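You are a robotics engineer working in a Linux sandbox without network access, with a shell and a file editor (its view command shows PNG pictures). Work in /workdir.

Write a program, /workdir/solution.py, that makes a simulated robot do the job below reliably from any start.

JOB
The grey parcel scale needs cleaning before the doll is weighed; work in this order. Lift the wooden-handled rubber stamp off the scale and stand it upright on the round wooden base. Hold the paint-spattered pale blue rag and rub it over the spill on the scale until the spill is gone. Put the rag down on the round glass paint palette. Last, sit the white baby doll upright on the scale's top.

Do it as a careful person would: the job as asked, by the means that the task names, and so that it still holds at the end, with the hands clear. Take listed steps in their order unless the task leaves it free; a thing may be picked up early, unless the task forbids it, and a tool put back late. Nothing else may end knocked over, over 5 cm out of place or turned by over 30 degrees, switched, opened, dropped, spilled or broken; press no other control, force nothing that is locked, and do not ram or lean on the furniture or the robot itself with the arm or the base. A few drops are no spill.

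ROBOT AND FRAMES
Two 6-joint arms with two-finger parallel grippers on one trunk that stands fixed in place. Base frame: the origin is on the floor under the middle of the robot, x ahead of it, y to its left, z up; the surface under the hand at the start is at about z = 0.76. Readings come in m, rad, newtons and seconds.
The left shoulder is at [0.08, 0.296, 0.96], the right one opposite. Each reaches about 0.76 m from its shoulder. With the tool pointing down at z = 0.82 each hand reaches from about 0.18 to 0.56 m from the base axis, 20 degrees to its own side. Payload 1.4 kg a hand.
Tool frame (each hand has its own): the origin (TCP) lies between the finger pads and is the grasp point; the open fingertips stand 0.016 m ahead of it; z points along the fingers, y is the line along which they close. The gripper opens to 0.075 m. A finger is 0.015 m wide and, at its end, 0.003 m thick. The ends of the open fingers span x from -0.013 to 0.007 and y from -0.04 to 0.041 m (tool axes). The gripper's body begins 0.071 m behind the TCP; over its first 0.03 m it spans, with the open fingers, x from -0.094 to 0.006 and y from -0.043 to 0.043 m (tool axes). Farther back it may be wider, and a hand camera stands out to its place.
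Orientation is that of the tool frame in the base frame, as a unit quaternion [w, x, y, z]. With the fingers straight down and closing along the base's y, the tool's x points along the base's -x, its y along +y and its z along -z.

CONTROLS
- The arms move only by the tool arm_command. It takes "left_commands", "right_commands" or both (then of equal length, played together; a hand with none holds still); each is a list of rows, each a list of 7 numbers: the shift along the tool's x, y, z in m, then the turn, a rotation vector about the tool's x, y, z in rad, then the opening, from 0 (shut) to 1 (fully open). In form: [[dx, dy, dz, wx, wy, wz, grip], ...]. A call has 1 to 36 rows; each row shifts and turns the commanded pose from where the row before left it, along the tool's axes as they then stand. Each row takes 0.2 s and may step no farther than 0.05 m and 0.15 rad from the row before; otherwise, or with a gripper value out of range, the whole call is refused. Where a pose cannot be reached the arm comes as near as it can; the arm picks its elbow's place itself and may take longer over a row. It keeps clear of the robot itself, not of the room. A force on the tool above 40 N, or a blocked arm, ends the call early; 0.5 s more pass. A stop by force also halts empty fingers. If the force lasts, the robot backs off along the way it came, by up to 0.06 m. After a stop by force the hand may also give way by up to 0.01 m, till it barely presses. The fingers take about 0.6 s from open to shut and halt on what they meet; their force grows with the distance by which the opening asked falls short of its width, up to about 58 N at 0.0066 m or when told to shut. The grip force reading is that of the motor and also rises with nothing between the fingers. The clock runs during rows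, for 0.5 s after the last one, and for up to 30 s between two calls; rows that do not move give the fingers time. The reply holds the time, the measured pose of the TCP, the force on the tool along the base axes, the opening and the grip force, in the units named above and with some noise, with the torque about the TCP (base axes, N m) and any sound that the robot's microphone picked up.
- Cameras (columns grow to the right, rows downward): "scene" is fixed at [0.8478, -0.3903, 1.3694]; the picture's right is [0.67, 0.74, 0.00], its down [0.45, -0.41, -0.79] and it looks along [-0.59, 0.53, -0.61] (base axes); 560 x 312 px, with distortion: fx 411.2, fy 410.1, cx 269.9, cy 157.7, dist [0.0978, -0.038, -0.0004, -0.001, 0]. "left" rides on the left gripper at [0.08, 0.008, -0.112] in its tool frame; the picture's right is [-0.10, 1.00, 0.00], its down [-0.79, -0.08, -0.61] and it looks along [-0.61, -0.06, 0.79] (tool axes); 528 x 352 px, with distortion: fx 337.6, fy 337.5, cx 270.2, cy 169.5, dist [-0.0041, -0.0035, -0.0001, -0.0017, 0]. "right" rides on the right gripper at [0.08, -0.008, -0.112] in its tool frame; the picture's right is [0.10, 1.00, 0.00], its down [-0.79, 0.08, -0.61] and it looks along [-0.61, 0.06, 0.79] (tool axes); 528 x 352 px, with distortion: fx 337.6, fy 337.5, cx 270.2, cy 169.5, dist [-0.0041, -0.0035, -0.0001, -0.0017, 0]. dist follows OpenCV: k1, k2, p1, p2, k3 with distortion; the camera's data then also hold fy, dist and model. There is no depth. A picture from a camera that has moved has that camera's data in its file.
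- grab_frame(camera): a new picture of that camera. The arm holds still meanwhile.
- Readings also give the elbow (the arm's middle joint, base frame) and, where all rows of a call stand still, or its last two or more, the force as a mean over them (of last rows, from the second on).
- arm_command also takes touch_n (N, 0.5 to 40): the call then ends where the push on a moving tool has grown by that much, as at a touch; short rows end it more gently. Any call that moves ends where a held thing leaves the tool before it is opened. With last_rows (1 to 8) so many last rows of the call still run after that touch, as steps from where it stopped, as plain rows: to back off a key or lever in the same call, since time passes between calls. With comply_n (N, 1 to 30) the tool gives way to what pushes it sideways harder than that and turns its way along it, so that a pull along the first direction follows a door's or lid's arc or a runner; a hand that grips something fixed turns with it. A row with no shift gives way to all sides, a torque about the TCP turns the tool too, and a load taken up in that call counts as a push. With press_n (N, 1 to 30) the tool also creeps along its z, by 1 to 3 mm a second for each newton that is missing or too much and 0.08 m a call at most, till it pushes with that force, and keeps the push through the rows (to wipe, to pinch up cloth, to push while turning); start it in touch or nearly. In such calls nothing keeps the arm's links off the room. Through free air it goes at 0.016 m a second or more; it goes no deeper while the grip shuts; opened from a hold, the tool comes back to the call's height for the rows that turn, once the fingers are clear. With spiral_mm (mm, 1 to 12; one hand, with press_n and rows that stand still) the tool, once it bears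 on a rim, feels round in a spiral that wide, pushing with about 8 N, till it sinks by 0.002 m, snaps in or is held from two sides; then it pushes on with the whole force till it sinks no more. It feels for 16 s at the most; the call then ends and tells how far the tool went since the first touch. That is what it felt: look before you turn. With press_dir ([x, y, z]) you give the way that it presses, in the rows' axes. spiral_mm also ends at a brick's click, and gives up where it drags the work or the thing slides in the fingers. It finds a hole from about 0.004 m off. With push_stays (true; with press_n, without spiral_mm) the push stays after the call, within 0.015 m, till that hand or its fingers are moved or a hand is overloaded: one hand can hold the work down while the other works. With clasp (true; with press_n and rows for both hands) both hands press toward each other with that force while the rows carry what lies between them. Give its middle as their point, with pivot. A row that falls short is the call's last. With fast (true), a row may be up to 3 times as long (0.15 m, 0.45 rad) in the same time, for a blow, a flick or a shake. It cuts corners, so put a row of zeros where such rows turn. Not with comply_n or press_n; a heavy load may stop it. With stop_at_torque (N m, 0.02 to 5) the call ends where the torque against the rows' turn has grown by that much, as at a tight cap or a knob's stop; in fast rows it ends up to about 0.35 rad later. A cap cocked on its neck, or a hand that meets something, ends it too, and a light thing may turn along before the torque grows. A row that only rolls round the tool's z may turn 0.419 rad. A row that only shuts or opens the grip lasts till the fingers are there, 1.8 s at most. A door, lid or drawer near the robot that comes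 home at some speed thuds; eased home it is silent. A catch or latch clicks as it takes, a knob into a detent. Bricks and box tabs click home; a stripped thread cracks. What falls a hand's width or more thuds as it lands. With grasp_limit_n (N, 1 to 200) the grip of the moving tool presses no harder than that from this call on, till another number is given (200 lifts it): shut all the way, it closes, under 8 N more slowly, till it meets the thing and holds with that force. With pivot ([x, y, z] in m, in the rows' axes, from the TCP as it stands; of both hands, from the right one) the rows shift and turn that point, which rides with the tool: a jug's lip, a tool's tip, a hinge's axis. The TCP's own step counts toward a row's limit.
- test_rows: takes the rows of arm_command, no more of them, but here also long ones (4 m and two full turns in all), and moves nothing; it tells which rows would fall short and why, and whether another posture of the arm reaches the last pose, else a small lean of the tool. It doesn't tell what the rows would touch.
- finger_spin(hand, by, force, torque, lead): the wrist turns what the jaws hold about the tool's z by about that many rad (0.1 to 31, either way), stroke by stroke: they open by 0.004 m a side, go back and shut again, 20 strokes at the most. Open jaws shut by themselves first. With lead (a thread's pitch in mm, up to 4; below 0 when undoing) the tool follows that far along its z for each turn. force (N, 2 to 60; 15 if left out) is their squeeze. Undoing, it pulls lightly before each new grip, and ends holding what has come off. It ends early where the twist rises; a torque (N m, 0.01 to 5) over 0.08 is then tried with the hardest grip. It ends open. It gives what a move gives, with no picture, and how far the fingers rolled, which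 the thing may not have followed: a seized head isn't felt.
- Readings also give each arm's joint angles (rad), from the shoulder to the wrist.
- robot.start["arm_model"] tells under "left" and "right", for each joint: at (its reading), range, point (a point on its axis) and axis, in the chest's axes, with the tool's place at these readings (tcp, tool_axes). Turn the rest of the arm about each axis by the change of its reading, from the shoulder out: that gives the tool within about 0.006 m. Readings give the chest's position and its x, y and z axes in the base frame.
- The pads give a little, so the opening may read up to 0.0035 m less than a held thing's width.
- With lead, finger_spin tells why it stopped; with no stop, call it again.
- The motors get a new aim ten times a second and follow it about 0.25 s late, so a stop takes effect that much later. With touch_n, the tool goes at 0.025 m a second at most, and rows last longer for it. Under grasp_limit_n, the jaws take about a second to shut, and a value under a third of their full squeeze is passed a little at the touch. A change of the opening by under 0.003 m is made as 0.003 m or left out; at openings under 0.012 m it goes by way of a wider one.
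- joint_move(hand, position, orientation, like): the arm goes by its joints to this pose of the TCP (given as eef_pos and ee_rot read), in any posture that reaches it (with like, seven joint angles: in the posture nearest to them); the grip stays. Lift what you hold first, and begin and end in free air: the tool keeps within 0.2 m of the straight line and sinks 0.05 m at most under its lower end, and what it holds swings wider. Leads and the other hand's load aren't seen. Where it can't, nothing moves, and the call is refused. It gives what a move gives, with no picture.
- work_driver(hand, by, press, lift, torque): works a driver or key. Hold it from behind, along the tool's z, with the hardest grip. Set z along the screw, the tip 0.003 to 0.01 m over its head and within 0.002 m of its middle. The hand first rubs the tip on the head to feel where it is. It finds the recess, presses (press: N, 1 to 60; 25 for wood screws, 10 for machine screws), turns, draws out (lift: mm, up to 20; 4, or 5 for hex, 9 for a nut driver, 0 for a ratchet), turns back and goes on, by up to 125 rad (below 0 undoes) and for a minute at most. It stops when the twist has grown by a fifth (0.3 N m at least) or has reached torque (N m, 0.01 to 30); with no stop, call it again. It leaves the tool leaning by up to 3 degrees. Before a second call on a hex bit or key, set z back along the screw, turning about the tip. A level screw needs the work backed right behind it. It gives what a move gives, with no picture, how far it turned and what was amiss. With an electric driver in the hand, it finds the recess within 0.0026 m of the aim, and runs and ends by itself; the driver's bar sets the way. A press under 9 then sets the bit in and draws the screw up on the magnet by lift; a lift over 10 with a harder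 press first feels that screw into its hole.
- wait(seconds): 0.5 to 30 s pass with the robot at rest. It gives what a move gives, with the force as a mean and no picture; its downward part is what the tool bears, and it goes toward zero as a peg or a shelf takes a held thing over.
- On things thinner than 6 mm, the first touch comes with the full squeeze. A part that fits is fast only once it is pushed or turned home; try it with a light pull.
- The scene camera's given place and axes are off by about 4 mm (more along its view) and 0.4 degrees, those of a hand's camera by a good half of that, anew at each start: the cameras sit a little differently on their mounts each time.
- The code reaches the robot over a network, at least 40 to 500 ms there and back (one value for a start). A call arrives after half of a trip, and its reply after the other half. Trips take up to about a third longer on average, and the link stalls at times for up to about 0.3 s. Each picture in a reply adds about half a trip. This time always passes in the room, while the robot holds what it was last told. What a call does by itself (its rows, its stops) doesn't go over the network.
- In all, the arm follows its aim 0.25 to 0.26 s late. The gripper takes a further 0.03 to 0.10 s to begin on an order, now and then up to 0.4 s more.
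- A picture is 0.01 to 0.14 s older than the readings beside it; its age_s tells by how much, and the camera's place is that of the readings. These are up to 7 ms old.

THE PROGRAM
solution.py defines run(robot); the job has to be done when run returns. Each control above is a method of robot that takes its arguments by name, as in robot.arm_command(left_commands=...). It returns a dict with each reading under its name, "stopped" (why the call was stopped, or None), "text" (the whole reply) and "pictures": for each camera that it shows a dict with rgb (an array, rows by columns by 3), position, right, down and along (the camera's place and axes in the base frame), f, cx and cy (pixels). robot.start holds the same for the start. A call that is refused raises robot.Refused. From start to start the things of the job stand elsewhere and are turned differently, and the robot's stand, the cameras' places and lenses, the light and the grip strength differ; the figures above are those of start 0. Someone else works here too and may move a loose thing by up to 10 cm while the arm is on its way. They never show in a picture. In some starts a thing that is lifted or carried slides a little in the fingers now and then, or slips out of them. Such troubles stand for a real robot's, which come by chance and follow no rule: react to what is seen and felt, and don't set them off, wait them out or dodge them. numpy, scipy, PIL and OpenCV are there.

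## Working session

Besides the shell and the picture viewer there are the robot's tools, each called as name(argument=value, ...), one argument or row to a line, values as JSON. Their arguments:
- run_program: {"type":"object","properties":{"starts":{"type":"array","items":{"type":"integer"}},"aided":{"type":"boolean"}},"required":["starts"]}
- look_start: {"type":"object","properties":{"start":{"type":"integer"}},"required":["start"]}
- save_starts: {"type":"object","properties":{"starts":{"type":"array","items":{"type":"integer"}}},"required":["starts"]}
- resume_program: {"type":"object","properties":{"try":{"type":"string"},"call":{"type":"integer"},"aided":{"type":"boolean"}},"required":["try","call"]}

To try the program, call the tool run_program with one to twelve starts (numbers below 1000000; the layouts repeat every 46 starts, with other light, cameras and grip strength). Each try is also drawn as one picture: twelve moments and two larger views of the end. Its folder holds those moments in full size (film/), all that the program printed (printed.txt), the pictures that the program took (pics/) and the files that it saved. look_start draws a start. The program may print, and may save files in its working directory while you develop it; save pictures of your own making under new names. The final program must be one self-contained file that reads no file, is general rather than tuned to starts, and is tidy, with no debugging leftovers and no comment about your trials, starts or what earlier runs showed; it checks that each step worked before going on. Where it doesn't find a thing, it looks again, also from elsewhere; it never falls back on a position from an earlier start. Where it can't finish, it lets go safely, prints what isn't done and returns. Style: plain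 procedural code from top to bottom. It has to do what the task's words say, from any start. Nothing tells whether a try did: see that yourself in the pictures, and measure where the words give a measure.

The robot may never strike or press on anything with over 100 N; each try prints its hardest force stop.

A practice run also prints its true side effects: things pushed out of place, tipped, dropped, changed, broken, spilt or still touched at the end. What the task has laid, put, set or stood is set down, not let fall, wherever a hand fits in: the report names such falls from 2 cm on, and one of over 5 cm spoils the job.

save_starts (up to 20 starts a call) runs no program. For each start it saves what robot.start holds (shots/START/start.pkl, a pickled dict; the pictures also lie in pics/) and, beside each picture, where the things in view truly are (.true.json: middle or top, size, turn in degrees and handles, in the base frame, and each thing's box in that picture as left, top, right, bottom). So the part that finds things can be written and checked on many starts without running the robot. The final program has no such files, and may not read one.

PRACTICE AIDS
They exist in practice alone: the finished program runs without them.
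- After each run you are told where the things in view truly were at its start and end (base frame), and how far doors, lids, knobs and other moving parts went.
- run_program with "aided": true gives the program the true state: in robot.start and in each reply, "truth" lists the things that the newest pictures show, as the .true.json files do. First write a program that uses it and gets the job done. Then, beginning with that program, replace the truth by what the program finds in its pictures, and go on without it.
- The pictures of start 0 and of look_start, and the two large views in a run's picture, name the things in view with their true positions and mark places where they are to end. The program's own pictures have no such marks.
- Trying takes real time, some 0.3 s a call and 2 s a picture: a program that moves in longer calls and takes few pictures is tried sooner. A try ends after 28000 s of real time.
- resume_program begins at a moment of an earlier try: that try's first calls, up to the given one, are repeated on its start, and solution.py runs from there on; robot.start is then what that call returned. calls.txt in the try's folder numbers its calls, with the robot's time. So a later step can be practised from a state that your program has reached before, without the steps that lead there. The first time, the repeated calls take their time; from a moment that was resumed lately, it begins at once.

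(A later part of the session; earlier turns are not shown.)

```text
truly, at the start (base frame, m): rubber stamp middle [0.335, 0.127, 0.817], turned -160.0 degrees; display base top [0.479, -0.129, 0.771], turned -176.0 degrees; paint rag middle [0.253, 0.358, 0.761], its own corners [[0.143, 0.451, 0.761], [0.158, 0.254, 0.761], [0.356, 0.268, 0.761], [0.341, 0.465, 0.761]], 100% lying open; glass lid palette middle [0.501, 0.32, 0.768], turned 174.0 degrees; baby doll middle [0.33, -0.08, 0.795], turned -141.0 degrees; parcel scale pan top [0.298, 0.12, 0.778], turned -90.0 degrees; doll head middle [0.331, -0.082, 0.86], turned to 0.0 degrees (shut 0.0, open 90.0); doll right arm middle [0.315, -0.116, 0.805], turned to -0.0 degrees (shut 0.0, open 60.0); doll left arm middle [0.368, -0.072, 0.805], turned to -0.0 degrees (shut 0.0, open 60.0); parcel scale tare button middle [0.194, 0.065, 0.779], slid to -0.0 (shut 0.0, open 0.002); doll right leg middle [0.33, -0.12, 0.771], turned to 0.0 degrees (shut 0.0, open 80.0); parcel scale middle [0.28, 0.12, 0.769], turned -90.0 degrees; doll left leg middle [0.369, -0.088, 0.771], turned to -0.0 degrees (shut 0.0, open 80.0); display base middle [0.479, -0.129, 0.766], turned -176.0 degrees; moss bag middle [0.529, 0.09, 0.77]; silicone finger cap middle [0.448, 0.508, 0.767], turned 161.0 degrees
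truly, at the end (base frame, m): rubber stamp middle [0.476, -0.129, 0.811], turned -176.0 degrees; display base top [0.479, -0.129, 0.771], turned -176.0 degrees; paint rag middle [0.495, 0.324, 0.785], its own corners [[0.513, 0.352, 0.779], [0.471, 0.267, 0.772], [0.466, 0.327, 0.776], [0.536, 0.387, 0.77]], 29% lying open; glass lid palette middle [0.501, 0.32, 0.768], turned 174.0 degrees; baby doll middle [0.302, 0.122, 0.813], turned -119.0 degrees; parcel scale pan top [0.298, 0.12, 0.778], turned -90.0 degrees; silicone finger cap middle [0.448, 0.508, 0.767], turned 161.0 degrees; doll head middle [0.304, 0.121, 0.878], turned to -0.0 degrees (shut 0.0, open 90.0); doll left arm middle [0.335, 0.143, 0.823], turned to -0.0 degrees (shut 0.0, open 60.0); silicone finger cap middle [0.5, 0.523, 0.767], turned -137.0 degrees; doll left leg middle [0.342, 0.129, 0.789], turned to 0.0 degrees (shut 0.0, open 80.0); parcel scale middle [0.28, 0.12, 0.769], turned -90.0 degrees; doll right arm middle [0.302, 0.082, 0.823], turned to -0.0 degrees (shut 0.0, open 60.0); silicone finger cap middle [0.53, 0.601, 0.767], turned -161.0 degrees; doll right leg middle [0.317, 0.084, 0.789], turned to 0.0 degrees (shut 0.0, open 80.0); parcel scale tare button middle [0.194, 0.065, 0.779], slid to -0.0 (shut 0.0, open 0.002)
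truly, parts that move: doll head turns from 0 (shut) to 90 (open) degrees: 0 at the start, 0 to 0 on the way, -0 at the end; doll right arm turns from 0 (shut) to 60 (open) degrees: -0 at the start, -0 to -0 on the way, -0 at the end; doll left arm turns from 0 (shut) to 60 (open) degrees: -0 at the start, -0 to -0 on the way, -0 at the end; parcel scale tare button slides from 0 (shut) to 2 (open) mm: -0 at the start, -0 to -0 on the way, -0 at the end; doll right leg turns from 0 (shut) to 80 (open) degrees: 0 at the start, 0 to 0 on the way, 0 at the end; doll left leg turns from 0 (shut) to 80 (open) degrees: -0 at the start, -0 to -0 on the way, 0 at the end; glue gun trigger turns from 0 (shut) to 17 (open) degrees: -0 at the start, -0 to -0 on the way, -0 at the end
Done: find the things
Done: stand the stamp on the wooden base
Done: wipe the spill off the scale
Done: put the rag on the palette
Done: sit the doll on the scale

start 44: the program ran to its end; ended at 230 s after 177 calls; force stops 0; side effects: none; picture: runs/053_start44/film.png
truly, at the start (base frame, m): rubber stamp middle [0.356, 0.125, 0.817], turned -159.0 degrees; display base top [0.487, -0.053, 0.771], turned 155.0 degrees; paint rag middle [0.253, 0.358, 0.761], its own corners [[0.143, 0.451, 0.761], [0.158, 0.254, 0.761], [0.356, 0.268, 0.761], [0.341, 0.465, 0.761]], 100% lying open; glass lid palette middle [0.481, 0.343, 0.768], turned -90.0 degrees; baby doll middle [0.294, -0.119, 0.795], turned 103.0 degrees; parcel scale pan top [0.298, 0.12, 0.778], turned -90.0 degrees; doll head middle [0.292, -0.119, 0.86], turned to 0.0 degrees (shut 0.0, open 90.0); doll right arm middle [0.268, -0.089, 0.805], turned to -0.0 degrees (shut 0.0, open 60.0); parcel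 scale tare button middle [0.194, 0.065, 0.779], slid to -0.0 (shut 0.0, open 0.002); doll right leg middle [0.258, -0.101, 0.771], turned to -0.0 degrees (shut 0.0, open 80.0); parcel scale middle [0.28, 0.12, 0.769], turned -90.0 degrees; doll left arm middle [0.284, -0.157, 0.805], turned to -0.0 degrees (shut 0.0, open 60.0); doll left leg middle [0.269, -0.151, 0.771], turned to -0.0 degrees (shut 0.0, open 80.0); display base middle [0.487, -0.053, 0.766], turned 155.0 degrees; moss bag middle [0.529, 0.09, 0.77]; silicone finger cap middle [0.448, 0.508, 0.767], turned 161.0 degrees
truly, at the end (base frame, m): rubber stamp middle [0.483, -0.054, 0.811], turned 177.0 degrees; display base top [0.487, -0.053, 0.771], turned 155.0 degrees; paint rag middle [0.482, 0.34, 0.785], its own corners [[0.533, 0.354, 0.773], [0.451, 0.324, 0.782], [0.438, 0.359, 0.774], [0.565, 0.366, 0.768]], 28% lying open; glass lid palette middle [0.481, 0.343, 0.768], turned -91.0 degrees; baby doll middle [0.3, 0.117, 0.813], turned 126.0 degrees; parcel scale pan top [0.298, 0.12, 0.778], turned -90.0 degrees; silicone finger cap middle [0.448, 0.508, 0.767], turned 161.0 degrees; doll right arm middle [0.265, 0.135, 0.823], turned to -0.0 degrees (shut 0.0, open 60.0); doll head middle [0.298, 0.116, 0.878], turned to 0.1 degrees (shut 0.0, open 90.0); doll right leg middle [0.26, 0.12, 0.789], turned to 0.0 degrees (shut 0.0, open 80.0); silicone finger cap middle [0.5, 0.523, 0.767], turned -137.0 degrees; parcel scale middle [0.28, 0.12, 0.769], turned -90.0 degrees; doll left arm middle [0.306, 0.079, 0.823], turned to -0.0 degrees (shut 0.0, open 60.0); doll left leg middle [0.29, 0.078, 0.789], turned to 0.0 degrees (shut 0.0, open 80.0); parcel scale tare button middle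 [0.194, 0.065, 0.779], slid to -0.0 (shut 0.0, open 0.002); silicone finger cap middle [0.53, 0.601, 0.767], turned -161.0 degrees
truly, parts that move: doll head turns from 0 (shut) to 90 (open) degrees: 0 at the start, 0 to 0.1 on the way, 0.1 at the end; doll right arm turns from 0 (shut) to 60 (open) degrees: -0 at the start, -0 to -0 on the way, -0 at the end; parcel scale tare button slides from 0 (shut) to 2 (open) mm: -0 at the start, -0 to -0 on the way, -0 at the end; doll right leg turns from 0 (shut) to 80 (open) degrees: -0 at the start, -0 to -0 on the way, 0 at the end; doll left arm turns from 0 (shut) to 60 (open) degrees: -0 at the start, -0 to -0 on the way, -0 at the end; doll left leg turns from 0 (shut) to 80 (open) degrees: -0 at the start, -0 to -0 on the way, 0 at the end; glue gun trigger turns from 0 (shut) to 17 (open) degrees: -0 at the start, -0 to -0 on the way, -0 at the end
Done: find the things
Done: stand the stamp on the wooden base
Done: wipe the spill off the scale
Done: put the rag on the palette
Done: sit the doll on the scale

start 45: the program ran to its end; ended at 277 s after 189 calls; force stops 0; side effects: none; picture: runs/053_start45/film.png
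truly, at the start (base frame, m): rubber stamp middle [0.367, 0.127, 0.817], turned -78.0 degrees; display base top [0.459, -0.159, 0.771], turned 162.0 degrees; paint rag middle [0.253, 0.358, 0.761], its own corners [[0.143, 0.451, 0.761], [0.158, 0.254, 0.761], [0.356, 0.268, 0.761], [0.341, 0.465, 0.761]], 100% lying open; glass lid palette middle [0.492, 0.321, 0.768], turned -102.0 degrees; baby doll middle [0.327, -0.177, 0.795], turned -46.0 degrees; parcel scale pan top [0.298, 0.12, 0.778], turned -90.0 degrees; doll head middle [0.329, -0.176, 0.86], turned to 0.0 degrees (shut 0.0, open 90.0); doll left arm middle [0.316, -0.139, 0.805], turned to -0.0 degrees (shut 0.0, open 60.0); doll left leg middle [0.332, -0.137, 0.771], turned to -0.0 degrees (shut 0.0, open 80.0); doll right arm middle [0.364, -0.189, 0.805], turned to -0.0 degrees (shut 0.0, open 60.0); parcel scale middle [0.28, 0.12, 0.769], turned -90.0 degrees; doll right leg middle [0.367, -0.174, 0.771], turned to -0.0 degrees (shut 0.0, open 80.0); display base middle [0.459, -0.159, 0.766], turned 162.0 degrees; moss bag middle [0.529, 0.09, 0.77]; silicone finger cap middle [0.448, 0.508, 0.767], turned 161.0 degrees; silicone finger cap middle [0.5, 0.523, 0.767], turned -137.0 degrees
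truly, at the end (base frame, m): rubber stamp middle [0.452, -0.163, 0.811], turned -61.0 degrees; display base top [0.459, -0.159, 0.771], turned 162.0 degrees; paint rag middle [0.495, 0.328, 0.787], its own corners [[0.509, 0.344, 0.776], [0.478, 0.3, 0.776], [0.444, 0.3, 0.773], [0.557, 0.397, 0.761]], 26% lying open; glass lid palette middle [0.492, 0.321, 0.768], turned -102.0 degrees; baby doll middle [0.3, 0.121, 0.813], turned -11.0 degrees; parcel scale pan top [0.298, 0.12, 0.778], turned -90.0 degrees; silicone finger cap middle [0.448, 0.508, 0.767], turned 161.0 degrees; doll left arm middle [0.269, 0.146, 0.823], turned to -0.0 degrees (shut 0.0, open 60.0); doll head middle [0.301, 0.123, 0.878], turned to 0.1 degrees (shut 0.0, open 90.0); doll left leg middle [0.281, 0.157, 0.789], turned to 0.0 degrees (shut 0.0, open 80.0); doll right arm middle [0.338, 0.133, 0.823], turned to -0.0 degrees (shut 0.0, open 60.0); doll right leg middle [0.331, 0.147, 0.789], turned to 0.0 degrees (shut 0.0, open 80.0); silicone finger cap middle [0.5, 0.523, 0.767], turned -137.0 degrees; parcel scale middle [0.28, 0.12, 0.769], turned -90.0 degrees; silicone finger cap middle [0.53, 0.601, 0.767], turned -161.0 degrees; display base middle [0.459, -0.159, 0.766], turned 162.0 degrees
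truly, parts that move: doll head turns from 0 (shut) to 90 (open) degrees: 0 at the start, 0 to 0.1 on the way, 0.1 at the end; doll left arm turns from 0 (shut) to 60 (open) degrees: -0 at the start, -0 to -0 on the way, -0 at the end; doll left leg turns from 0 (shut) to 80 (open) degrees: -0 at the start, -0 to -0 on the way, 0 at the end; doll right arm turns from 0 (shut) to 60 (open) degrees: -0 at the start, -0 to -0 on the way, -0 at the end; doll right leg turns from 0 (shut) to 80 (open) degrees: -0 at the start, -0 to -0 on the way, 0 at the end; parcel scale tare button slides from 0 (shut) to 2 (open) mm: -0 at the start, -0 to -0 on the way, -0 at the end; glue gun trigger turns from 0 (shut) to 17 (open) degrees: -0 at the start, -0 to -0 on the way, -0 at the end
Done: find the things
Done: stand the stamp on the wooden base
Done: wipe the spill off the scale
Done: put the rag on the palette
Done: sit the doll on the scale
```

```bash
cd /workdir; cmp solution.py dev/clean.py && echo same; wc -l solution.py; ls; ls -d tries/* 2>/dev/null | tail -30; cd dev; cat v_clean.py
```

```text
same
1196 solution.py
__pycache__
dev
dev_bak1
dev_bak2
dev_bak3
dev_bak4
dev_bak5
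dev_bak6
pics
runs
shots
solution.py
solution_clean_v1.py
start0
import sys,glob,json,re,cv2,numpy as np
def crop(f,p,half,size=210):
    c=json.load(open(f[:-4]+'.json')); im=cv2.imread(f); d=np.array(p)-c['position']; z=d@c['along']
    u,v=c['cx']+c['f']*(d@c['right'])/z,c['cy']+c['f']*(d@c['down'])/z; s=size/(2*half*c['f']/z)
    out=cv2.warpAffine(im,np.array([[s,0,size/2-s*u],[0,s,size/2-s*v]]),(size,size))
    return np.clip(out*max(1,190/np.percentile(out,95)),0,255).astype(np.uint8)
tiles=[]
for d in sorted(glob.glob(f'/workdir/runs/{sys.argv[1]}_*')):
    P=sorted(glob.glob(d+'/pics/*.png')); L=[i for i,f in enumerate(P) if f.endswith('left.png')][-1]
    R=[f for f in P[L:] if f.endswith('right.png')]
    def ahead(f,k,z):
        c=json.load(open(f[:-4]+'.json')); r=np.array(c['along'])-k*np.array(c['down']); return c['position']+r*(z-c['position'][2])/r[2]
    row=[crop(R[0],ahead(R[0],0.2,0.778),0.14),crop(P[L],ahead(P[L],0.2,0.778),0.15),crop(R[-1],ahead(R[-1],0.15,0.8),0.16)]
    cv2.putText(row[0],d.split('start')[-1],(3,16),0,0.55,(0,255,255),2); tiles.append(np.hstack(row))
if len(tiles)%2: tiles.append(tiles[0]*0)
cv2.imwrite('m2.png',np.vstack([np.hstack(tiles[i:i+2]) for i in range(0,len(tiles),2)]))
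```

```bash
cd /workdir/dev; python v_clean.py 053; ls -la m2.png
```

```text
-rw-r--r-- 1 agent agent 2144480 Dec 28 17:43 m2.png
```

View /workdir/dev/m2.png

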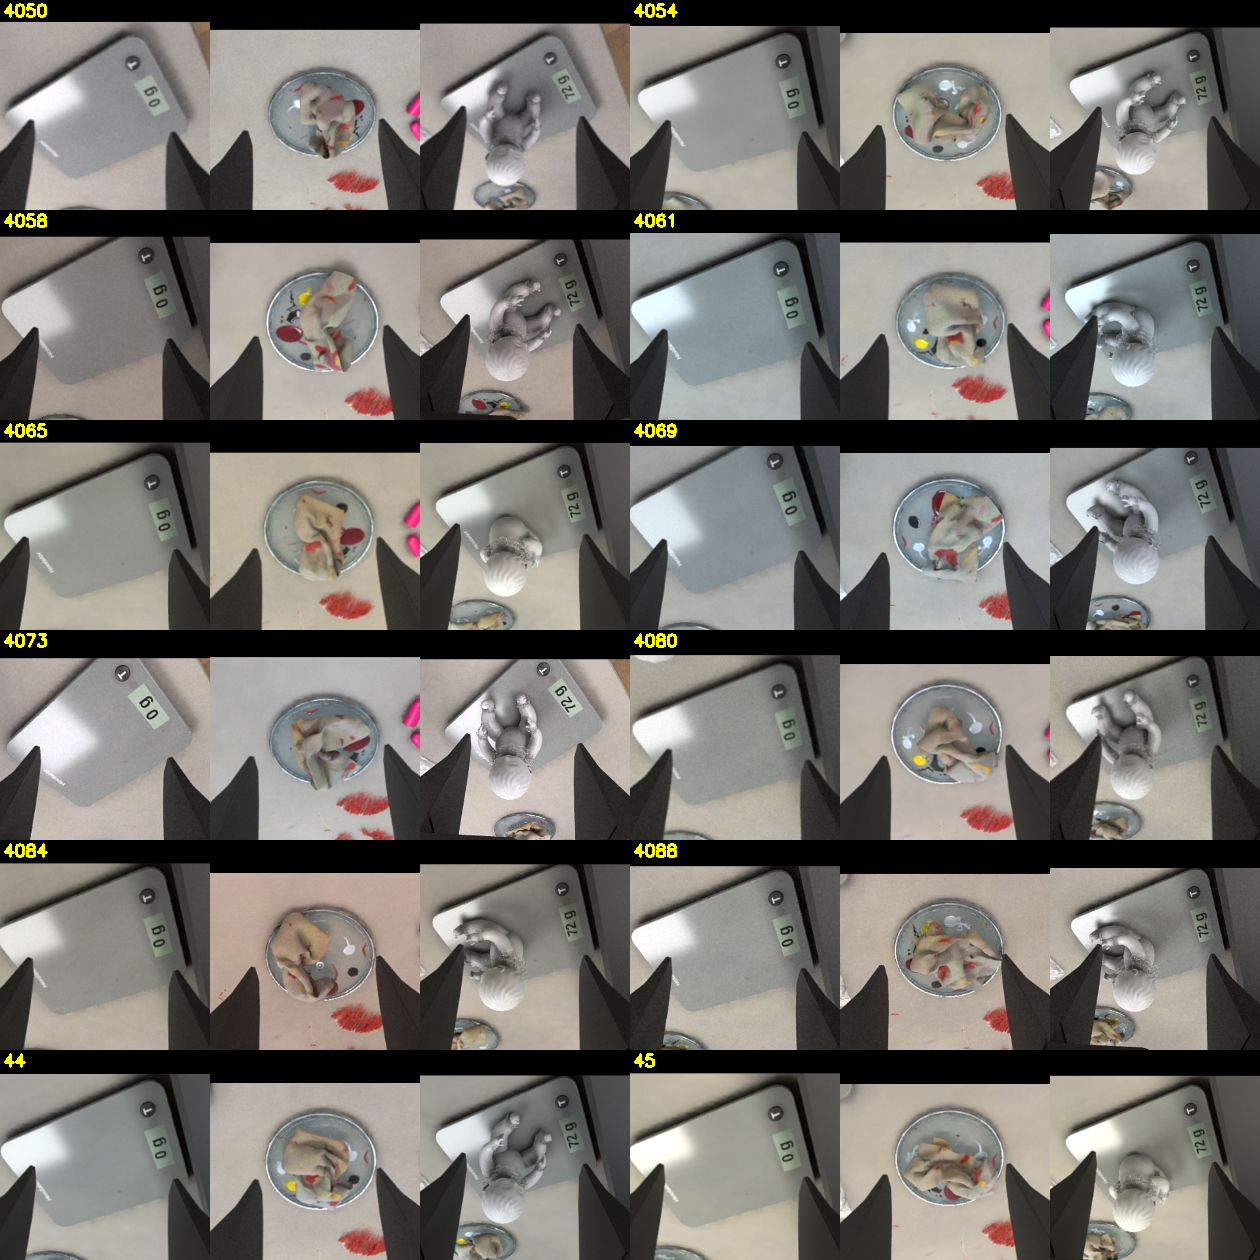

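```bash
cd /workdir/runs; for d in 052_* 053_*; do echo "$d calls=$(wc -l < $d/calls.txt) waits=$(grep -c wait $d/calls.txt) :: $(cat $d/printed.txt | tr '\n' ' ' | cut -c1-200)"; done; ls 053_*4084*; head -5 053_*4084*/calls.txt
```

```text
052_start4003 calls=177 waits=0 :: Done: find the things Done: stand the stamp on the wooden base Done: wipe the spill off the scale Done: put the rag on the palette Done: sit the doll on the scale 
052_start4006 calls=184 waits=0 :: Done: find the things Done: stand the stamp on the wooden base Done: wipe the spill off the scale Done: put the rag on the palette Done: sit the doll on the scale 
052_start4010 calls=177 waits=0 :: Done: find the things Done: stand the stamp on the wooden base Done: wipe the spill off the scale Done: put the rag on the palette Done: sit the doll on the scale 
052_start4013 calls=176 waits=0 :: Done: find the things Done: stand the stamp on the wooden base Done: wipe the spill off the scale Done: put the rag on the palette Done: sit the doll on the scale 
052_start4017 calls=217 waits=0 :: Done: find the things Done: stand the stamp on the wooden base Done: wipe the spill off the scale Done: put the rag on the palette Done: sit the doll on the scale 
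052_start4021 calls=181 waits=0 :: Done: find the things Done: stand the stamp on the wooden base Done: wipe the spill off the scale Done: put the rag on the palette Done: sit the doll on the scale 
052_start4025 calls=184 waits=0 :: Done: find the things Done: stand the stamp on the wooden base Done: wipe the spill off the scale Done: put the rag on the palette Done: sit the doll on the scale 
052_start4029 calls=188 waits=0 :: Done: find the things Done: stand the stamp on the wooden base Done: wipe the spill off the scale Done: put the rag on the palette Done: sit the doll on the scale 
052_start4032 calls=185 waits=0 :: Done: find the things Done: stand the stamp on the wooden base Done: wipe the spill off the scale Done: put the rag on the palette Done: sit the doll on the scale 
052_start4036 calls=174 waits=0 :: Done: find the things Done: stand the stamp on the wooden base Done: wipe the spill off the scale Done: put the rag on the palette Done: sit the doll on the scale 
052_start4040 calls=172 waits=0 :: Done: find the things Done: stand the stamp on the wooden base Done: wipe the spill off the scale Done: put the rag on the palette Done: sit the doll on the scale 
052_start4044 calls=186 waits=0 :: Done: find the things Done: stand the stamp on the wooden base Done: wipe the spill off the scale Done: put the rag on the palette Done: sit the doll on the scale 
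053_start4050 calls=179 waits=0 :: Done: find the things Done: stand the stamp on the wooden base Done: wipe the spill off the scale Done: put the rag on the palette Done: sit the doll on the scale 
053_start4054 calls=183 waits=0 :: Done: find the things Done: stand the stamp on the wooden base Done: wipe the spill off the scale Done: put the rag on the palette Done: sit the doll on the scale 
053_start4058 calls=189 waits=0 :: Done: find the things Done: stand the stamp on the wooden base Done: wipe the spill off the scale Done: put the rag on the palette Done: sit the doll on the scale 
053_start4061 calls=185 waits=0 :: Done: find the things Done: stand the stamp on the wooden base Done: wipe the spill off the scale Done: put the rag on the palette Done: sit the doll on the scale 
053_start4065 calls=184 waits=0 :: Done: find the things Done: stand the stamp on the wooden base Done: wipe the spill off the scale Done: put the rag on the palette Done: sit the doll on the scale 
053_start4069 calls=204 waits=0 :: Done: find the things Done: stand the stamp on the wooden base Done: wipe the spill off the scale Done: put the rag on the palette Done: sit the doll on the scale 
053_start4073 calls=167 waits=0 :: Done: find the things Done: stand the stamp on the wooden base Done: wipe the spill off the scale Done: put the rag on the palette Done: sit the doll on the scale 
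053_start4080 calls=175 waits=0 :: Done: find the things Done: stand the stamp on the wooden base Done: wipe the spill off the scale Done: put the rag on the palette Done: sit the doll on the scale 
053_start4084 calls=314 waits=0 :: Done: find the things Done: stand the stamp on the wooden base Done: wipe the spill off the scale Done: put the rag on the palette Done: sit the doll on the scale 
053_start4088 calls=173 waits=0 :: Done: find the things Done: stand the stamp on the wooden base Done: wipe the spill off the scale Done: put the rag on the palette Done: sit the doll on the scale 
053_start44 calls=177 waits=0 :: Done: find the things Done: stand the stamp on the wooden base Done: wipe the spill off the scale Done: put the rag on the palette Done: sit the doll on the scale 
053_start45 calls=189 waits=0 :: Done: find the things Done: stand the stamp on the wooden base Done: wipe the spill off the scale Done: put the rag on the palette Done: sit the doll on the scale 
calls.txt
film
film.png
pics
printed.txt
solution.py
1 1.9 s arm_command
2 6.4 s arm_command
3 6.5 s grab_frame
4 8.7 s test_rows
5 11.5 s arm_command
```

View /workdir/runs/053_start4084/film.png

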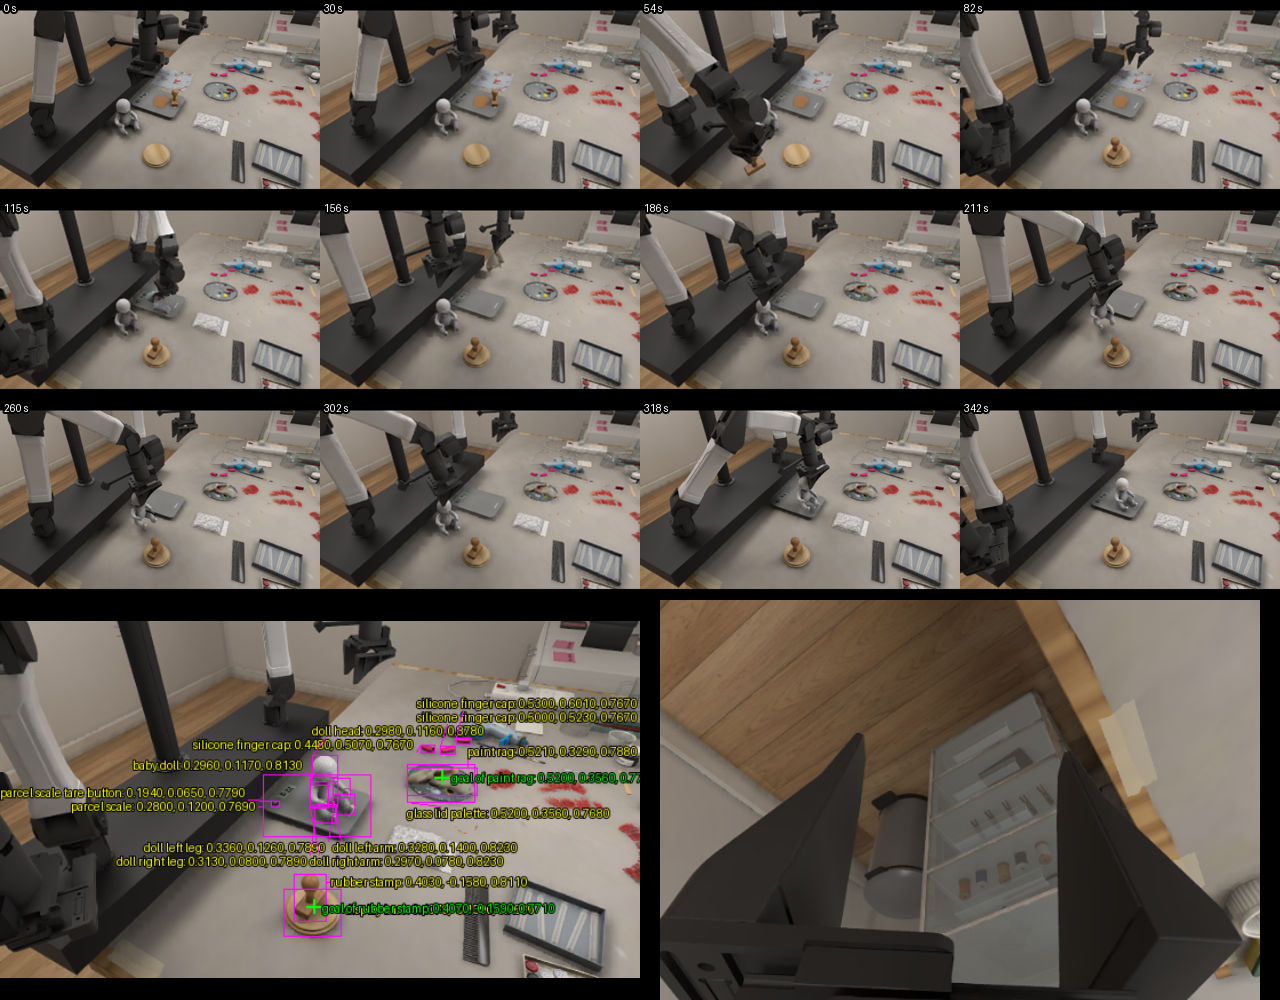

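```bash
cd /workdir/runs; for d in 053_start4084 053_start4069 052_start4017 053_start44; do echo $d; ls $d/pics/*.png | xargs -n1 basename | tr '\n' ' '; echo; awk '{printf "%s ", substr($4,1,1)} END{print ""}' $d/calls.txt | tr -d ' '; done; grep -n "^def " /workdir/solution.py
```

```text
053_start4084
000_left.png 000_right.png 000_scene.png 004_scene.png 007_left.png 010_left.png 014_right.png 018_right.png 020_right.png 023_right.png 025_right.png 033_right.png 036_right.png 039_right.png 044_right.png 052_right.png 053_scene.png 057_scene.png 077_right.png 082_left.png 087_left.png 089_scene.png 106_right.png 108_right.png 113_left.png 119_scene.png 139_right.png 142_right.png 145_left.png 151_scene.png 158_left.png 162_right.png 165_right.png 169_right.png 172_right.png 174_right.png 177_right.png 183_right.png 184_scene.png 188_scene.png 191_right.png 192_scene.png 196_scene.png 199_right.png 200_scene.png 204_scene.png 225_right.png 227_right.png 230_right.png 235_right.png 237_right.png 239_right.png 242_right.png 247_right.png 248_scene.png 252_scene.png 255_right.png 256_scene.png 260_scene.png 263_right.png 264_scene.png 268_scene.png 290_right.png 292_right.png 295_right.png 299_right.png 301_right.png 303_right.png 306_right.png 309_right.png 312_right.png 317_right.png 318_scene.png 322_scene.png 325_right.png 326_scene.png 330_scene.png 344_right.png 
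aagtagagaagtagagagagtttttaagagaagaaagaaataggtaagaaaaaaaaaaaaaaaaagatagtaagagaaaaaaaaaaaaagagatagtaaagaaaaaaaaaaaaaaagagaagtaaagaaaaaagaagtagttagagagaagaataggtaagtaggtaagtaggtaagaaaaaaaaaaaaaaaaaaagagtagttagagagaagaataggtaagtaggtaagtaggtaagaaaaaaaaaaaaaaaaaaaagagtagttagagagagaagaagaataggtaagtaggtaagaaaaaaaaaaaaaga
053_start4069
000_left.png 000_right.png 000_scene.png 004_scene.png 007_left.png 010_left.png 013_left.png 017_right.png 020_right.png 023_right.png 025_right.png 027_right.png 033_right.png 036_right.png 039_right.png 044_right.png 050_right.png 051_scene.png 055_scene.png 079_right.png 084_left.png 087_left.png 090_left.png 093_left.png 096_left.png 099_left.png 101_left.png 104_left.png 107_left.png 110_left.png 115_left.png 117_scene.png 135_right.png 139_right.png 143_left.png 149_scene.png 166_right.png 170_right.png 173_left.png 179_scene.png 186_left.png 190_right.png 193_right.png 197_right.png 200_right.png 202_right.png 205_right.png 212_right.png 213_scene.png 217_scene.png 231_right.png 
aagagtagagaagtagagagagttaagaagagaaaagaataggtaagaaaaaaaaaaaaaaaaaaaagatagagtagtagagtagagagtagtagtaagagaaaaaaaaaaaaaaagtagatagtaaagaaaaaaaaaaaaaagtagaagtaaagaaaaaagaagtagttagagagaagaaataggtaagaaaaaaaaaaaaga
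052_start4017
000_left.png 000_right.png 000_scene.png 004_scene.png 007_left.png 010_left.png 014_right.png 016_right.png 019_right.png 021_right.png 023_right.png 026_right.png 033_right.png 037_right.png 041_right.png 046_right.png 054_right.png 055_scene.png 059_scene.png 086_right.png 091_left.png 095_left.png 098_scene.png 115_right.png 117_right.png 122_left.png 126_scene.png 143_right.png 146_right.png 148_right.png 152_left.png 157_scene.png 170_right.png 173_right.png 175_right.png 178_left.png 183_scene.png 191_left.png 195_right.png 197_right.png 201_right.png 203_right.png 207_right.png 209_right.png 212_right.png 214_right.png 221_right.png 222_scene.png 226_scene.png 246_right.png 
aagtagagaagagagagagagttttaagaagaaagaaagaaataggtaagaaaaaaaaaaaaaaaaaaaaaaagatagtaagagaaaaaaaaaaaaagagatagtaagaaaaaaaaaaaaagagagatagtaagaaaaaaaaaaagagagaagtaagaaaaaaagaagagttagagaagagaagagaaataggtaagaaaaaaaaaaaaaaaaaaga
053_start44
000_left.png 000_right.png 000_scene.png 004_scene.png 008_left.png 010_left.png 014_right.png 018_right.png 020_right.png 023_right.png 025_right.png 032_right.png 034_right.png 038_right.png 041_right.png 048_right.png 049_scene.png 053_scene.png 077_right.png 082_left.png 085_left.png 090_left.png 092_scene.png 108_right.png 110_right.png 115_left.png 121_scene.png 140_right.png 143_right.png 146_left.png 151_scene.png 158_left.png 162_right.png 165_right.png 169_right.png 172_right.png 174_right.png 180_right.png 181_scene.png 185_scene.png 203_right.png 
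aagtagagaagtagagagagtttaagagaagaagaaataggtaagaaaaaaaaaaaaaaaaaaaagatagtagtaagagaaaaaaaaaaaagagatagtaaagaaaaaaaaaaaaaagagaagtaagaaaaaagaagtagttagagagaaataggtaagaaaaaaaaaaaaaaaaga
78:def turn(vector):
82:def flat(vector):
86:def ramp(value, zero, one):
90:def at_height(point, z):
94:def heading(angle):
98:def attitude(yaw, lean):
103:def bearing(hand, point):
108:def polar(hand, distance, angle, z):
112:def on_scale(points):
117:def floor(points):
128:def load_points(name):
134:def read_pose(hand):
139:def pose(hand):
145:def as_read(hand, point, axes):
150:def path(hand, start, end, step=0.03):
162:def path_through(hand, stops, step=0.03):
166:def rows_through(hand, poses):
175:def fills_grip(hand, name):
181:def has_lost(hand):
190:def play(hand, rows, **options):
204:def move(hand, point, axes=None, step=0.03, within=None):
215:def nudge(hand, shift):
220:def set_grip(hand, opening, **options):
225:def travel(hand, point, axes, within=None):
235:def park(hand):
242:def feel_down(hand, lowest, force=6.0):
259:def level_fingers(hand):
272:def hand_points(opening):
281:def room(hand, name, poses):
296:def feasible(hand, poses):
303:def suits(hand, name, poses, margin):
307:def choose_axes(hand, name, points, leans=LEANS, back=0.0, margins=MARGINS, twists=TWISTS):
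320:def project(view, points):
325:def sample(image, pixels):
333:def grid(middle, half, step):
339:def tilted(view, tilt):
347:def hide(view, points):
354:def hide_gripper(view, hand):
367:def burnt_out(picture):
371:def grab(camera):
379:def look(camera):
404:def table_colour(colours):
414:def slopes(colour, blur):
419:def edges(colour, clear, blur):
429:def doubled(directions):
435:def likeness(name, colour):
452:def rounded_outline(half_x, half_y, corner, step, middle=(0.0, 0.0)):
478:def ball_outline(name, middles, eye):
490:def outline(name, place, eye):
499:def peaks(scores, count, apart):
510:def template(name, yaw):
523:def flat_guesses(view, name, middle, half):
539:def ball_guesses(view, name, middle, half):
562:def rim(view, name, place):
571:def leeway(view, name, place):
576:def fit_outline(view, name, place, tilt=(0.0, 0.0), loose=0.002):
603:def rating(view, name, place):
623:def overlaps(name, place):
630:def bare_glass(cells, colour):
637:def locate_heap(view, middle):
653:def locate(view, name, middle, half=0.13, expected=True, needed=GOOD):
679:def spot(view, name, middle=None, half=0.13, beyond=0.0, needed=GOOD):
687:def body_signs(view, points):
696:def stains(view):
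711:def look_at(hand, point, aside=0.0, back=0.0):
725:def confirm(name, hand):
736:def find(name, hand):
754:def calibrate(hand):
771:def has_moved(name):
786:def seat(target):
791:def plan_carry(hand, name, target):
802:def grasp(hand, name, axes, blind=0.0):
827:def let_go(hand):
836:def set_down(hand):
849:def carry_to(hand, point, axes, within=None):
862:def look_past_load(hand, target, lean, height):
879:def carry_over(hand, target, lean, offset):
901:def stands_on(hand, name, target, tolerance):
907:def stand_on(hand, name, target, tolerance):
934:def body_heading(hand):
943:def plan_raising(hand, toward):
960:def raise_doll(hand):
980:def seat_doll():
993:def find_heap(hand):
1004:def take_rag(hand):
1035:def look_past_rag(hand, target):
1046:def inspect_scale(hand):
1059:def strokes(points, along, margin):
1073:def rub(hand, zigzag):
1092:def wipe_scale(hand, other):
1113:def lies_on_palette(hand):
1119:def lay_rag(hand):
1142:def prepare():
1156:def clear_hand(hand):
1167:def attempt(step, *arguments):
1176:def run(the_robot):
```

```bash
cd /workdir; sed -n 700,992p solution.py
```

```text
    colour = sample(cv2.GaussianBlur(view["colour"], (0, 0), 1.0), pixels)
    seen = (sample(view["clear"], pixels) > 0.9) & (abs(cells[..., 1]) < 0.074)
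    if not seen.any():
        return cells[seen]
    clean = np.percentile(colour[seen], 35, axis=0)
    over = colour - clean
    return cells[seen & (over[..., 1] > 0.07 + 0.3 * ramp(over[..., 0], 0.1, 0.4))]


# ---------------------------------------------------------------- looking for things

def look_at(hand, point, aside=0.0, back=0.0):
    """A picture from above, with the point before the fingers or `aside` of them."""
    distance = flat(point[:3] - pivot[hand])
    angle = bearing(hand, point) + aside / max(distance, 0.25)
    reach = max(0.15, np.interp(distance, (0.22, 0.40, 0.65), (0.15, 0.32, 0.43)) - back)
    axes = attitude(angle, np.interp(distance, (0.40, 0.65), (0.0, 0.33)))
    while reach < 0.25 and not feasible(hand, [(polar(hand, reach, angle, LOOK_HEIGHT), axes)]):
        reach += 0.025
    if hand not in held:
        grip[hand] = 1.0
    travel(hand, polar(hand, reach, angle, LOOK_HEIGHT), axes)
    return look(hand)


def confirm(name, hand):
    """Look at a thing's last place from several sides, and follow it if it has moved.  Returns the picture."""
    for _ in range(3):
        last = things[name]
        views = (look_at(hand, last, aside, back) for aside, back in VIEWPOINTS)
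        view = next((view for view in views if spot(view, name)), None)
        if not view or flat(things[name] - last) < 0.04:
            return view
    return None


def find(name, hand):
    """Get a close picture of a thing: at its last place, or else after a search over the table."""
    view = confirm(name, hand) if name in things else None
    side = np.sign(pivot[hand][1])
    places = [polar(hand, distance, side * angle, TABLE) for distance, angles in
              ((0.22, (0.4, -0.1, -0.55)), (0.34, (0.5, 0.0, -0.5, -0.95)), (0.52, (0.25, -0.2, -0.6, -1.0)))
              for angle in angles]
    start = things.get(name, polar(hand, 0.4, -0.4 * side, TABLE))[:3]
    for place in sorted(places, key=lambda place: flat(place - start)):
        if view:
            break
        if spot(look_at(hand, place), name, place, 0.27):
            view = confirm(name, hand)
    if not view:
        things.pop(name, None)
    return view


def calibrate(hand):
    """Learn from the scale's outline how far the hand is turned and shifted against its readings."""
    known = things.get("scale")
    view = find("scale", hand)
    if not view:
        return False
    (point, axes), place, swing = pose(hand), things["scale"], 0.0
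    if known is None or flat(place - known) > 0.04:
        known = place
    elif np.cos(known[3] - place[3]) > np.cos(0.18):
        swing = known[3] - place[3]
    things["scale"] = np.array([known[0], known[1], TOPS["scale"], place[3] + swing])
    spin = turn([0, 0, swing])
    bias[hand] = axes.T @ spin @ view["tipped"] @ axes, things["scale"][:3] - point - spin @ (place[:3] - point)
    return True


def has_moved(name):
    """Whether the scene camera sees that a thing has left its noted place, which then follows."""
    last, limit = (overview[name], 0.02) if name in overview else (things[name], 0.035)
    place = locate(look("scene"), name, last, needed=FAIR)
    if place is None:
        return False
    overview[name], skew = place, things[name] - last
    if flat(place - last) < limit or flat(place - things[name]) < min(flat(skew), 0.03):
        return False
    things[name] = np.append((place + skew if flat(skew) < 0.03 else place)[:2], things[name][2:])
    return True


# ---------------------------------------------------------------- standing the stamp and the doll somewhere

def seat(target):
    """The point of a target that a thing is to stand on."""
    return at_height(on_scale(PAN) if target == "scale" else things[target], TOPS[target])


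def plan_carry(hand, name, target):
    """A lean and tool axes that suit both the grasp and the target, so that the thing stays upright."""
    ball, goal = things[name][:3], seat(target) + STANDS[name] * UP
    for margin, lean in itertools.product(MARGINS, LEANS):
        if choose_axes(hand, name, [goal, goal + 0.035 * UP], [lean], 0.06, [margin]) is not None:
            axes = choose_axes(hand, name, [ball, ball + 0.04 * UP], [lean], 0.09, [margin])
            if axes is not None:
                return lean, axes
    return None, None


def grasp(hand, name, axes, blind=0.0):
    """Steer the open fingers round the knob or head by the hand's camera, and shut them.

    Nearer than `blind`, where the hand's shadow may hide it, the camera needn't see it."""
    grip[hand] = 1.0
    for back, tolerance in ((0.095, 0.02), (0.05, 0.006), (-0.002, 0.0035)):
        short = axes @ (PAD_X, 0.0, back)
        for _ in range(3):
            aim = things[name][:3] - short
            if pose(hand)[0][2] > TRAVEL_HEIGHT - 0.012 and flat(aim - pose(hand)[0]) > 0.06:
                arrived = travel(hand, aim, axes)
            else:
                arrived = move(hand, aim, axes, step=0.015, within=0.8 * tolerance)
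            seen = arrived and (spot(look(hand), name) or spot(look(hand), name))
            off = np.linalg.norm(things[name][:3] - short - pose(hand)[0])
            if not arrived or off > 0.035 or (back > blind and not seen):
                return False
            if off < tolerance:
                break
    set_grip(hand, 0.0, grasp_limit_n=30)
    if fills_grip(hand, name):
        held[hand] = name
    return hand in held


def let_go(hand):
    """Open the fingers and draw them back along their length."""
    held.pop(hand, None)
    set_grip(hand, 1.0)
    point, axes = pose(hand)
    if point[2] < 0.9:
        move(hand, point - 0.07 * axes[:, 2] + 0.005 * UP, step=0.02)


def set_down(hand):
    """Lower the held stamp or doll till it stands, and let go."""
    name, point = held[hand], pose(hand)[0]
    standing = floor(point) + STANDS[name]
    if point[2] > standing + 0.035 and not move(hand, at_height(point, standing + 0.025), step=0.015):
        return
    feel_down(hand, TABLE + STANDS[name] - 0.02)
    if hand in held:
        things[name] = np.append(pose(hand)[0], 0.0)
        nudge(hand, 0.007 * UP)
        let_go(hand)


def carry_to(hand, point, axes, within=None):
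    """Take the held thing to a pose, low over the table and round or over what is in its way."""
    name, (start, start_axes) = held[hand], pose(hand)
    outward = heading(bearing(hand, (start + point) / 2))
    routes = [path_through(hand, [(point, axes)], 0.02)]
    for shift in (0.05 * outward, -0.05 * outward, 0.1 * outward, -0.1 * outward, 0.12 * UP):
        routes.append(path_through(hand, [(start + shift, start_axes), (point + shift, axes), (point, axes)], 0.02))
    risks = [sum(max(0.012 - room(hand, name, [p]), 0.0) for p in route) for route in routes]
    if not play(hand, rows_through(hand, routes[np.argmin(risks)])):
        return False
    return within is None or move(hand, point, axes, within=within)


def look_past_load(hand, target, lean, height):
    """Find a target anew with the stamp or the doll in the hand, which hides the picture's middle."""
    name, goal = held[hand], seat(target)
    distance, angle = flat(goal - pivot[hand]), bearing(hand, goal)
    side = 1 if bearing(hand, pose(hand)[0]) > angle else -1
    for z, way, (back, aside) in itertools.product((height, 0.99), (side, -side), OUTLOOKS[name]):
        turned = angle + way * aside / distance
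        stop = polar(hand, distance - back, turned, z), attitude(turned, lean)
        if suits(hand, name, [stop], 0.01):
            if not carry_to(hand, *stop):
                return False
            seen = spot(look(hand), target, beyond=0.045 if target in overview else 0.03)
            if has_moved(target) or seen:
                return True
    return False


def carry_over(hand, target, lean, offset):
    """Bring the held thing over its target.  `offset` is by how much the arm, so leaning, has to aim past."""
    name, point = held[hand], pose(hand)[0]
    height = TOPS["scale"] + 0.022 + STANDS[name]
    lifted = np.array([max(point[0], SLAB_FRONT + LOADS[name][-1][0] + 0.02), point[1], height])
    if not move(hand, lifted, step=0.012, within=0.005):
        return False
    for _ in range(3):
        if not look_past_load(hand, target, lean, height):
            return False
        swing = bearing(hand, seat(target)) - bearing(hand, point)
        goal = at_height(seat(target) + turn([0, 0, swing]) @ offset, height)
        axes = choose_axes(hand, name, [goal, goal - 0.025 * UP], [lean], 0.04)
        if axes is None:
            axes = choose_axes(hand, name, [goal, goal - 0.025 * UP], [lean + 0.06, lean + 0.12], 0.04)
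        if axes is None or not carry_to(hand, goal, axes, within=0.004):
            return False
        if not has_moved(target):
            return True
    return False


def stands_on(hand, name, target, tolerance):
    """Whether the hand's camera sees the knob or head at its standing height over the target's middle."""
    view = find(target, hand)
    return bool(view) and spot(view, name, seat(target), 0.06) and flat(things[name][:3] - seat(target)) < tolerance


def stand_on(hand, name, target, tolerance):
    """Stand the stamp or the doll upright on its target."""
    for tries in range(6):
        if not (find(target, hand) and find(name, hand)):
            return False
        seen = things[name][:3]
        lean, axes = plan_carry(hand, name, target)
        if axes is None:
            return False
        if not grasp(hand, name, axes, blind=0.06 if tries > 1 else 0.0):
            let_go(hand)
            continue
        origin = pose(hand)
        offset = (origin[0] - seen) * (flat(origin[0] - seen) < 0.03)
        if not carry_over(hand, target, lean, offset) and hand in held:
            carry_to(hand, at_height(origin[0], pose(hand)[0][2]), origin[1], within=0.005)
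        if hand in held:
            set_down(hand)
        if hand not in held and stands_on(hand, name, target, tolerance):
            return True
        if hand in held:
            return False
    return False


# ---------------------------------------------------------------- raising the doll after a fall

def body_heading(hand):
    """The heading from the fallen doll's head to its body, as seen from several sides."""
    head, angles = things[FALLEN][:3], np.arange(72) * np.pi / 36
    rays = np.array([head + np.outer(np.linspace(0.035, 0.09, 12), heading(angle)) for angle in angles])
    signs, seen = sum(body_signs(look_at(hand, head, aside, back), rays) for aside, back in VIEWPOINTS)
    scores = (signs / (seen + 0.2)).mean(1)
    return angles[(np.exp(8 * np.cos(angles - angles[:, None])) @ scores).argmax()]


def plan_raising(hand, toward):
    """Tool axes to take the fallen doll's head with, and a pose about a quarter turn on, in which the doll sits."""
    head = things[FALLEN][:3]
    body = head + 0.04 * heading(toward)
    goals = [place + STANDS["doll"] * UP for place in (seat("scale"), at_height(body, floor(body)))]
    for lean, margin, way, goal in itertools.product(np.radians([30, 40, 20, 10, 0]), MARGINS, (-1, 1), goals):
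        twist = (toward + (way > 0) * np.pi - bearing(hand, head)) % (2 * np.pi) - np.pi
        axes = attitude(bearing(hand, head) + twist, way * lean)
        if suits(hand, FALLEN, [(point, axes) for point in (head - 0.095 * axes[:, 2], head, head + 0.1 * UP)], margin):
            raised = -way * min(np.pi / 2 - lean, FLATTEST)
            twists = sorted(np.linspace(-2.1, 2.1, 15), key=lambda other: abs(other - twist))
            upright = choose_axes(hand, FALLEN, [goal, goal + 0.05 * UP], [raised], 0.07, [margin], twists)
            if upright is not None:
                return axes, goal + 0.05 * UP, upright
    return None


def raise_doll(hand):
    """Take the fallen doll by its head, turn it upright and sit it down."""
    things.pop("doll", None)
    plan = find("scale", hand) and find(FALLEN, hand) and plan_raising(hand, body_heading(hand))
    if not plan:
        return False
    axes, over, upright = plan
    if not grasp(hand, FALLEN, axes):
        let_go(hand)
        return False
    if move(hand, at_height(pose(hand)[0], over[2]), step=0.012):
        carry_to(hand, over, upright, within=0.005)
    if hand not in held:
        return False
    held[hand], things["doll"] = "doll", things.pop(FALLEN)
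    set_down(hand)
    point = pose(hand)[0]
    return hand not in held and move(hand, at_height(point, LOOK_HEIGHT), attitude(bearing(hand, point), 0.3))


def seat_doll():
    """Sit the doll on the scale.  If it falls over on the way, raise it with whichever hand can."""
    if park("left") and stand_on("right", "doll", "scale", 0.035):
        return True
    for hand, other in 2 * [("right", "left"), ("left", "right")]:
        if not held and park(other) and raise_doll(hand):
            if stands_on(hand, "doll", "scale", 0.035) or stand_on(hand, "doll", "scale", 0.035):
                return True
    return False


# ---------------------------------------------------------------- the rag
```

```bash
cd /workdir/dev; python - <<'E'
import cv2,numpy as np
d='/workdir/runs/053_start4084/pics/'
names="177_right 183_right 184_scene 188_scene 191_right 192_scene 196_scene 199_right 200_scene 204_scene 225_right 242_right 247_right 248_scene 252_scene 255_right 256_scene 260_scene 263_right 264_scene 268_scene 290_right 312_right 317_right 318_scene 322_scene 325_right 326_scene 330_scene 344_right".split()
T=[]
for n in names:
    im=cv2.imread(d+n+'.png'); im=cv2.resize(im,(300,190)); cv2.putText(im,n,(3,14),0,0.5,(0,255,255),1); T.append(im)
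cv2.imwrite('m3.png',np.vstack([np.hstack(T[i:i+5]) for i in range(0,30,5)]))
E
```

```text
(no output)
```

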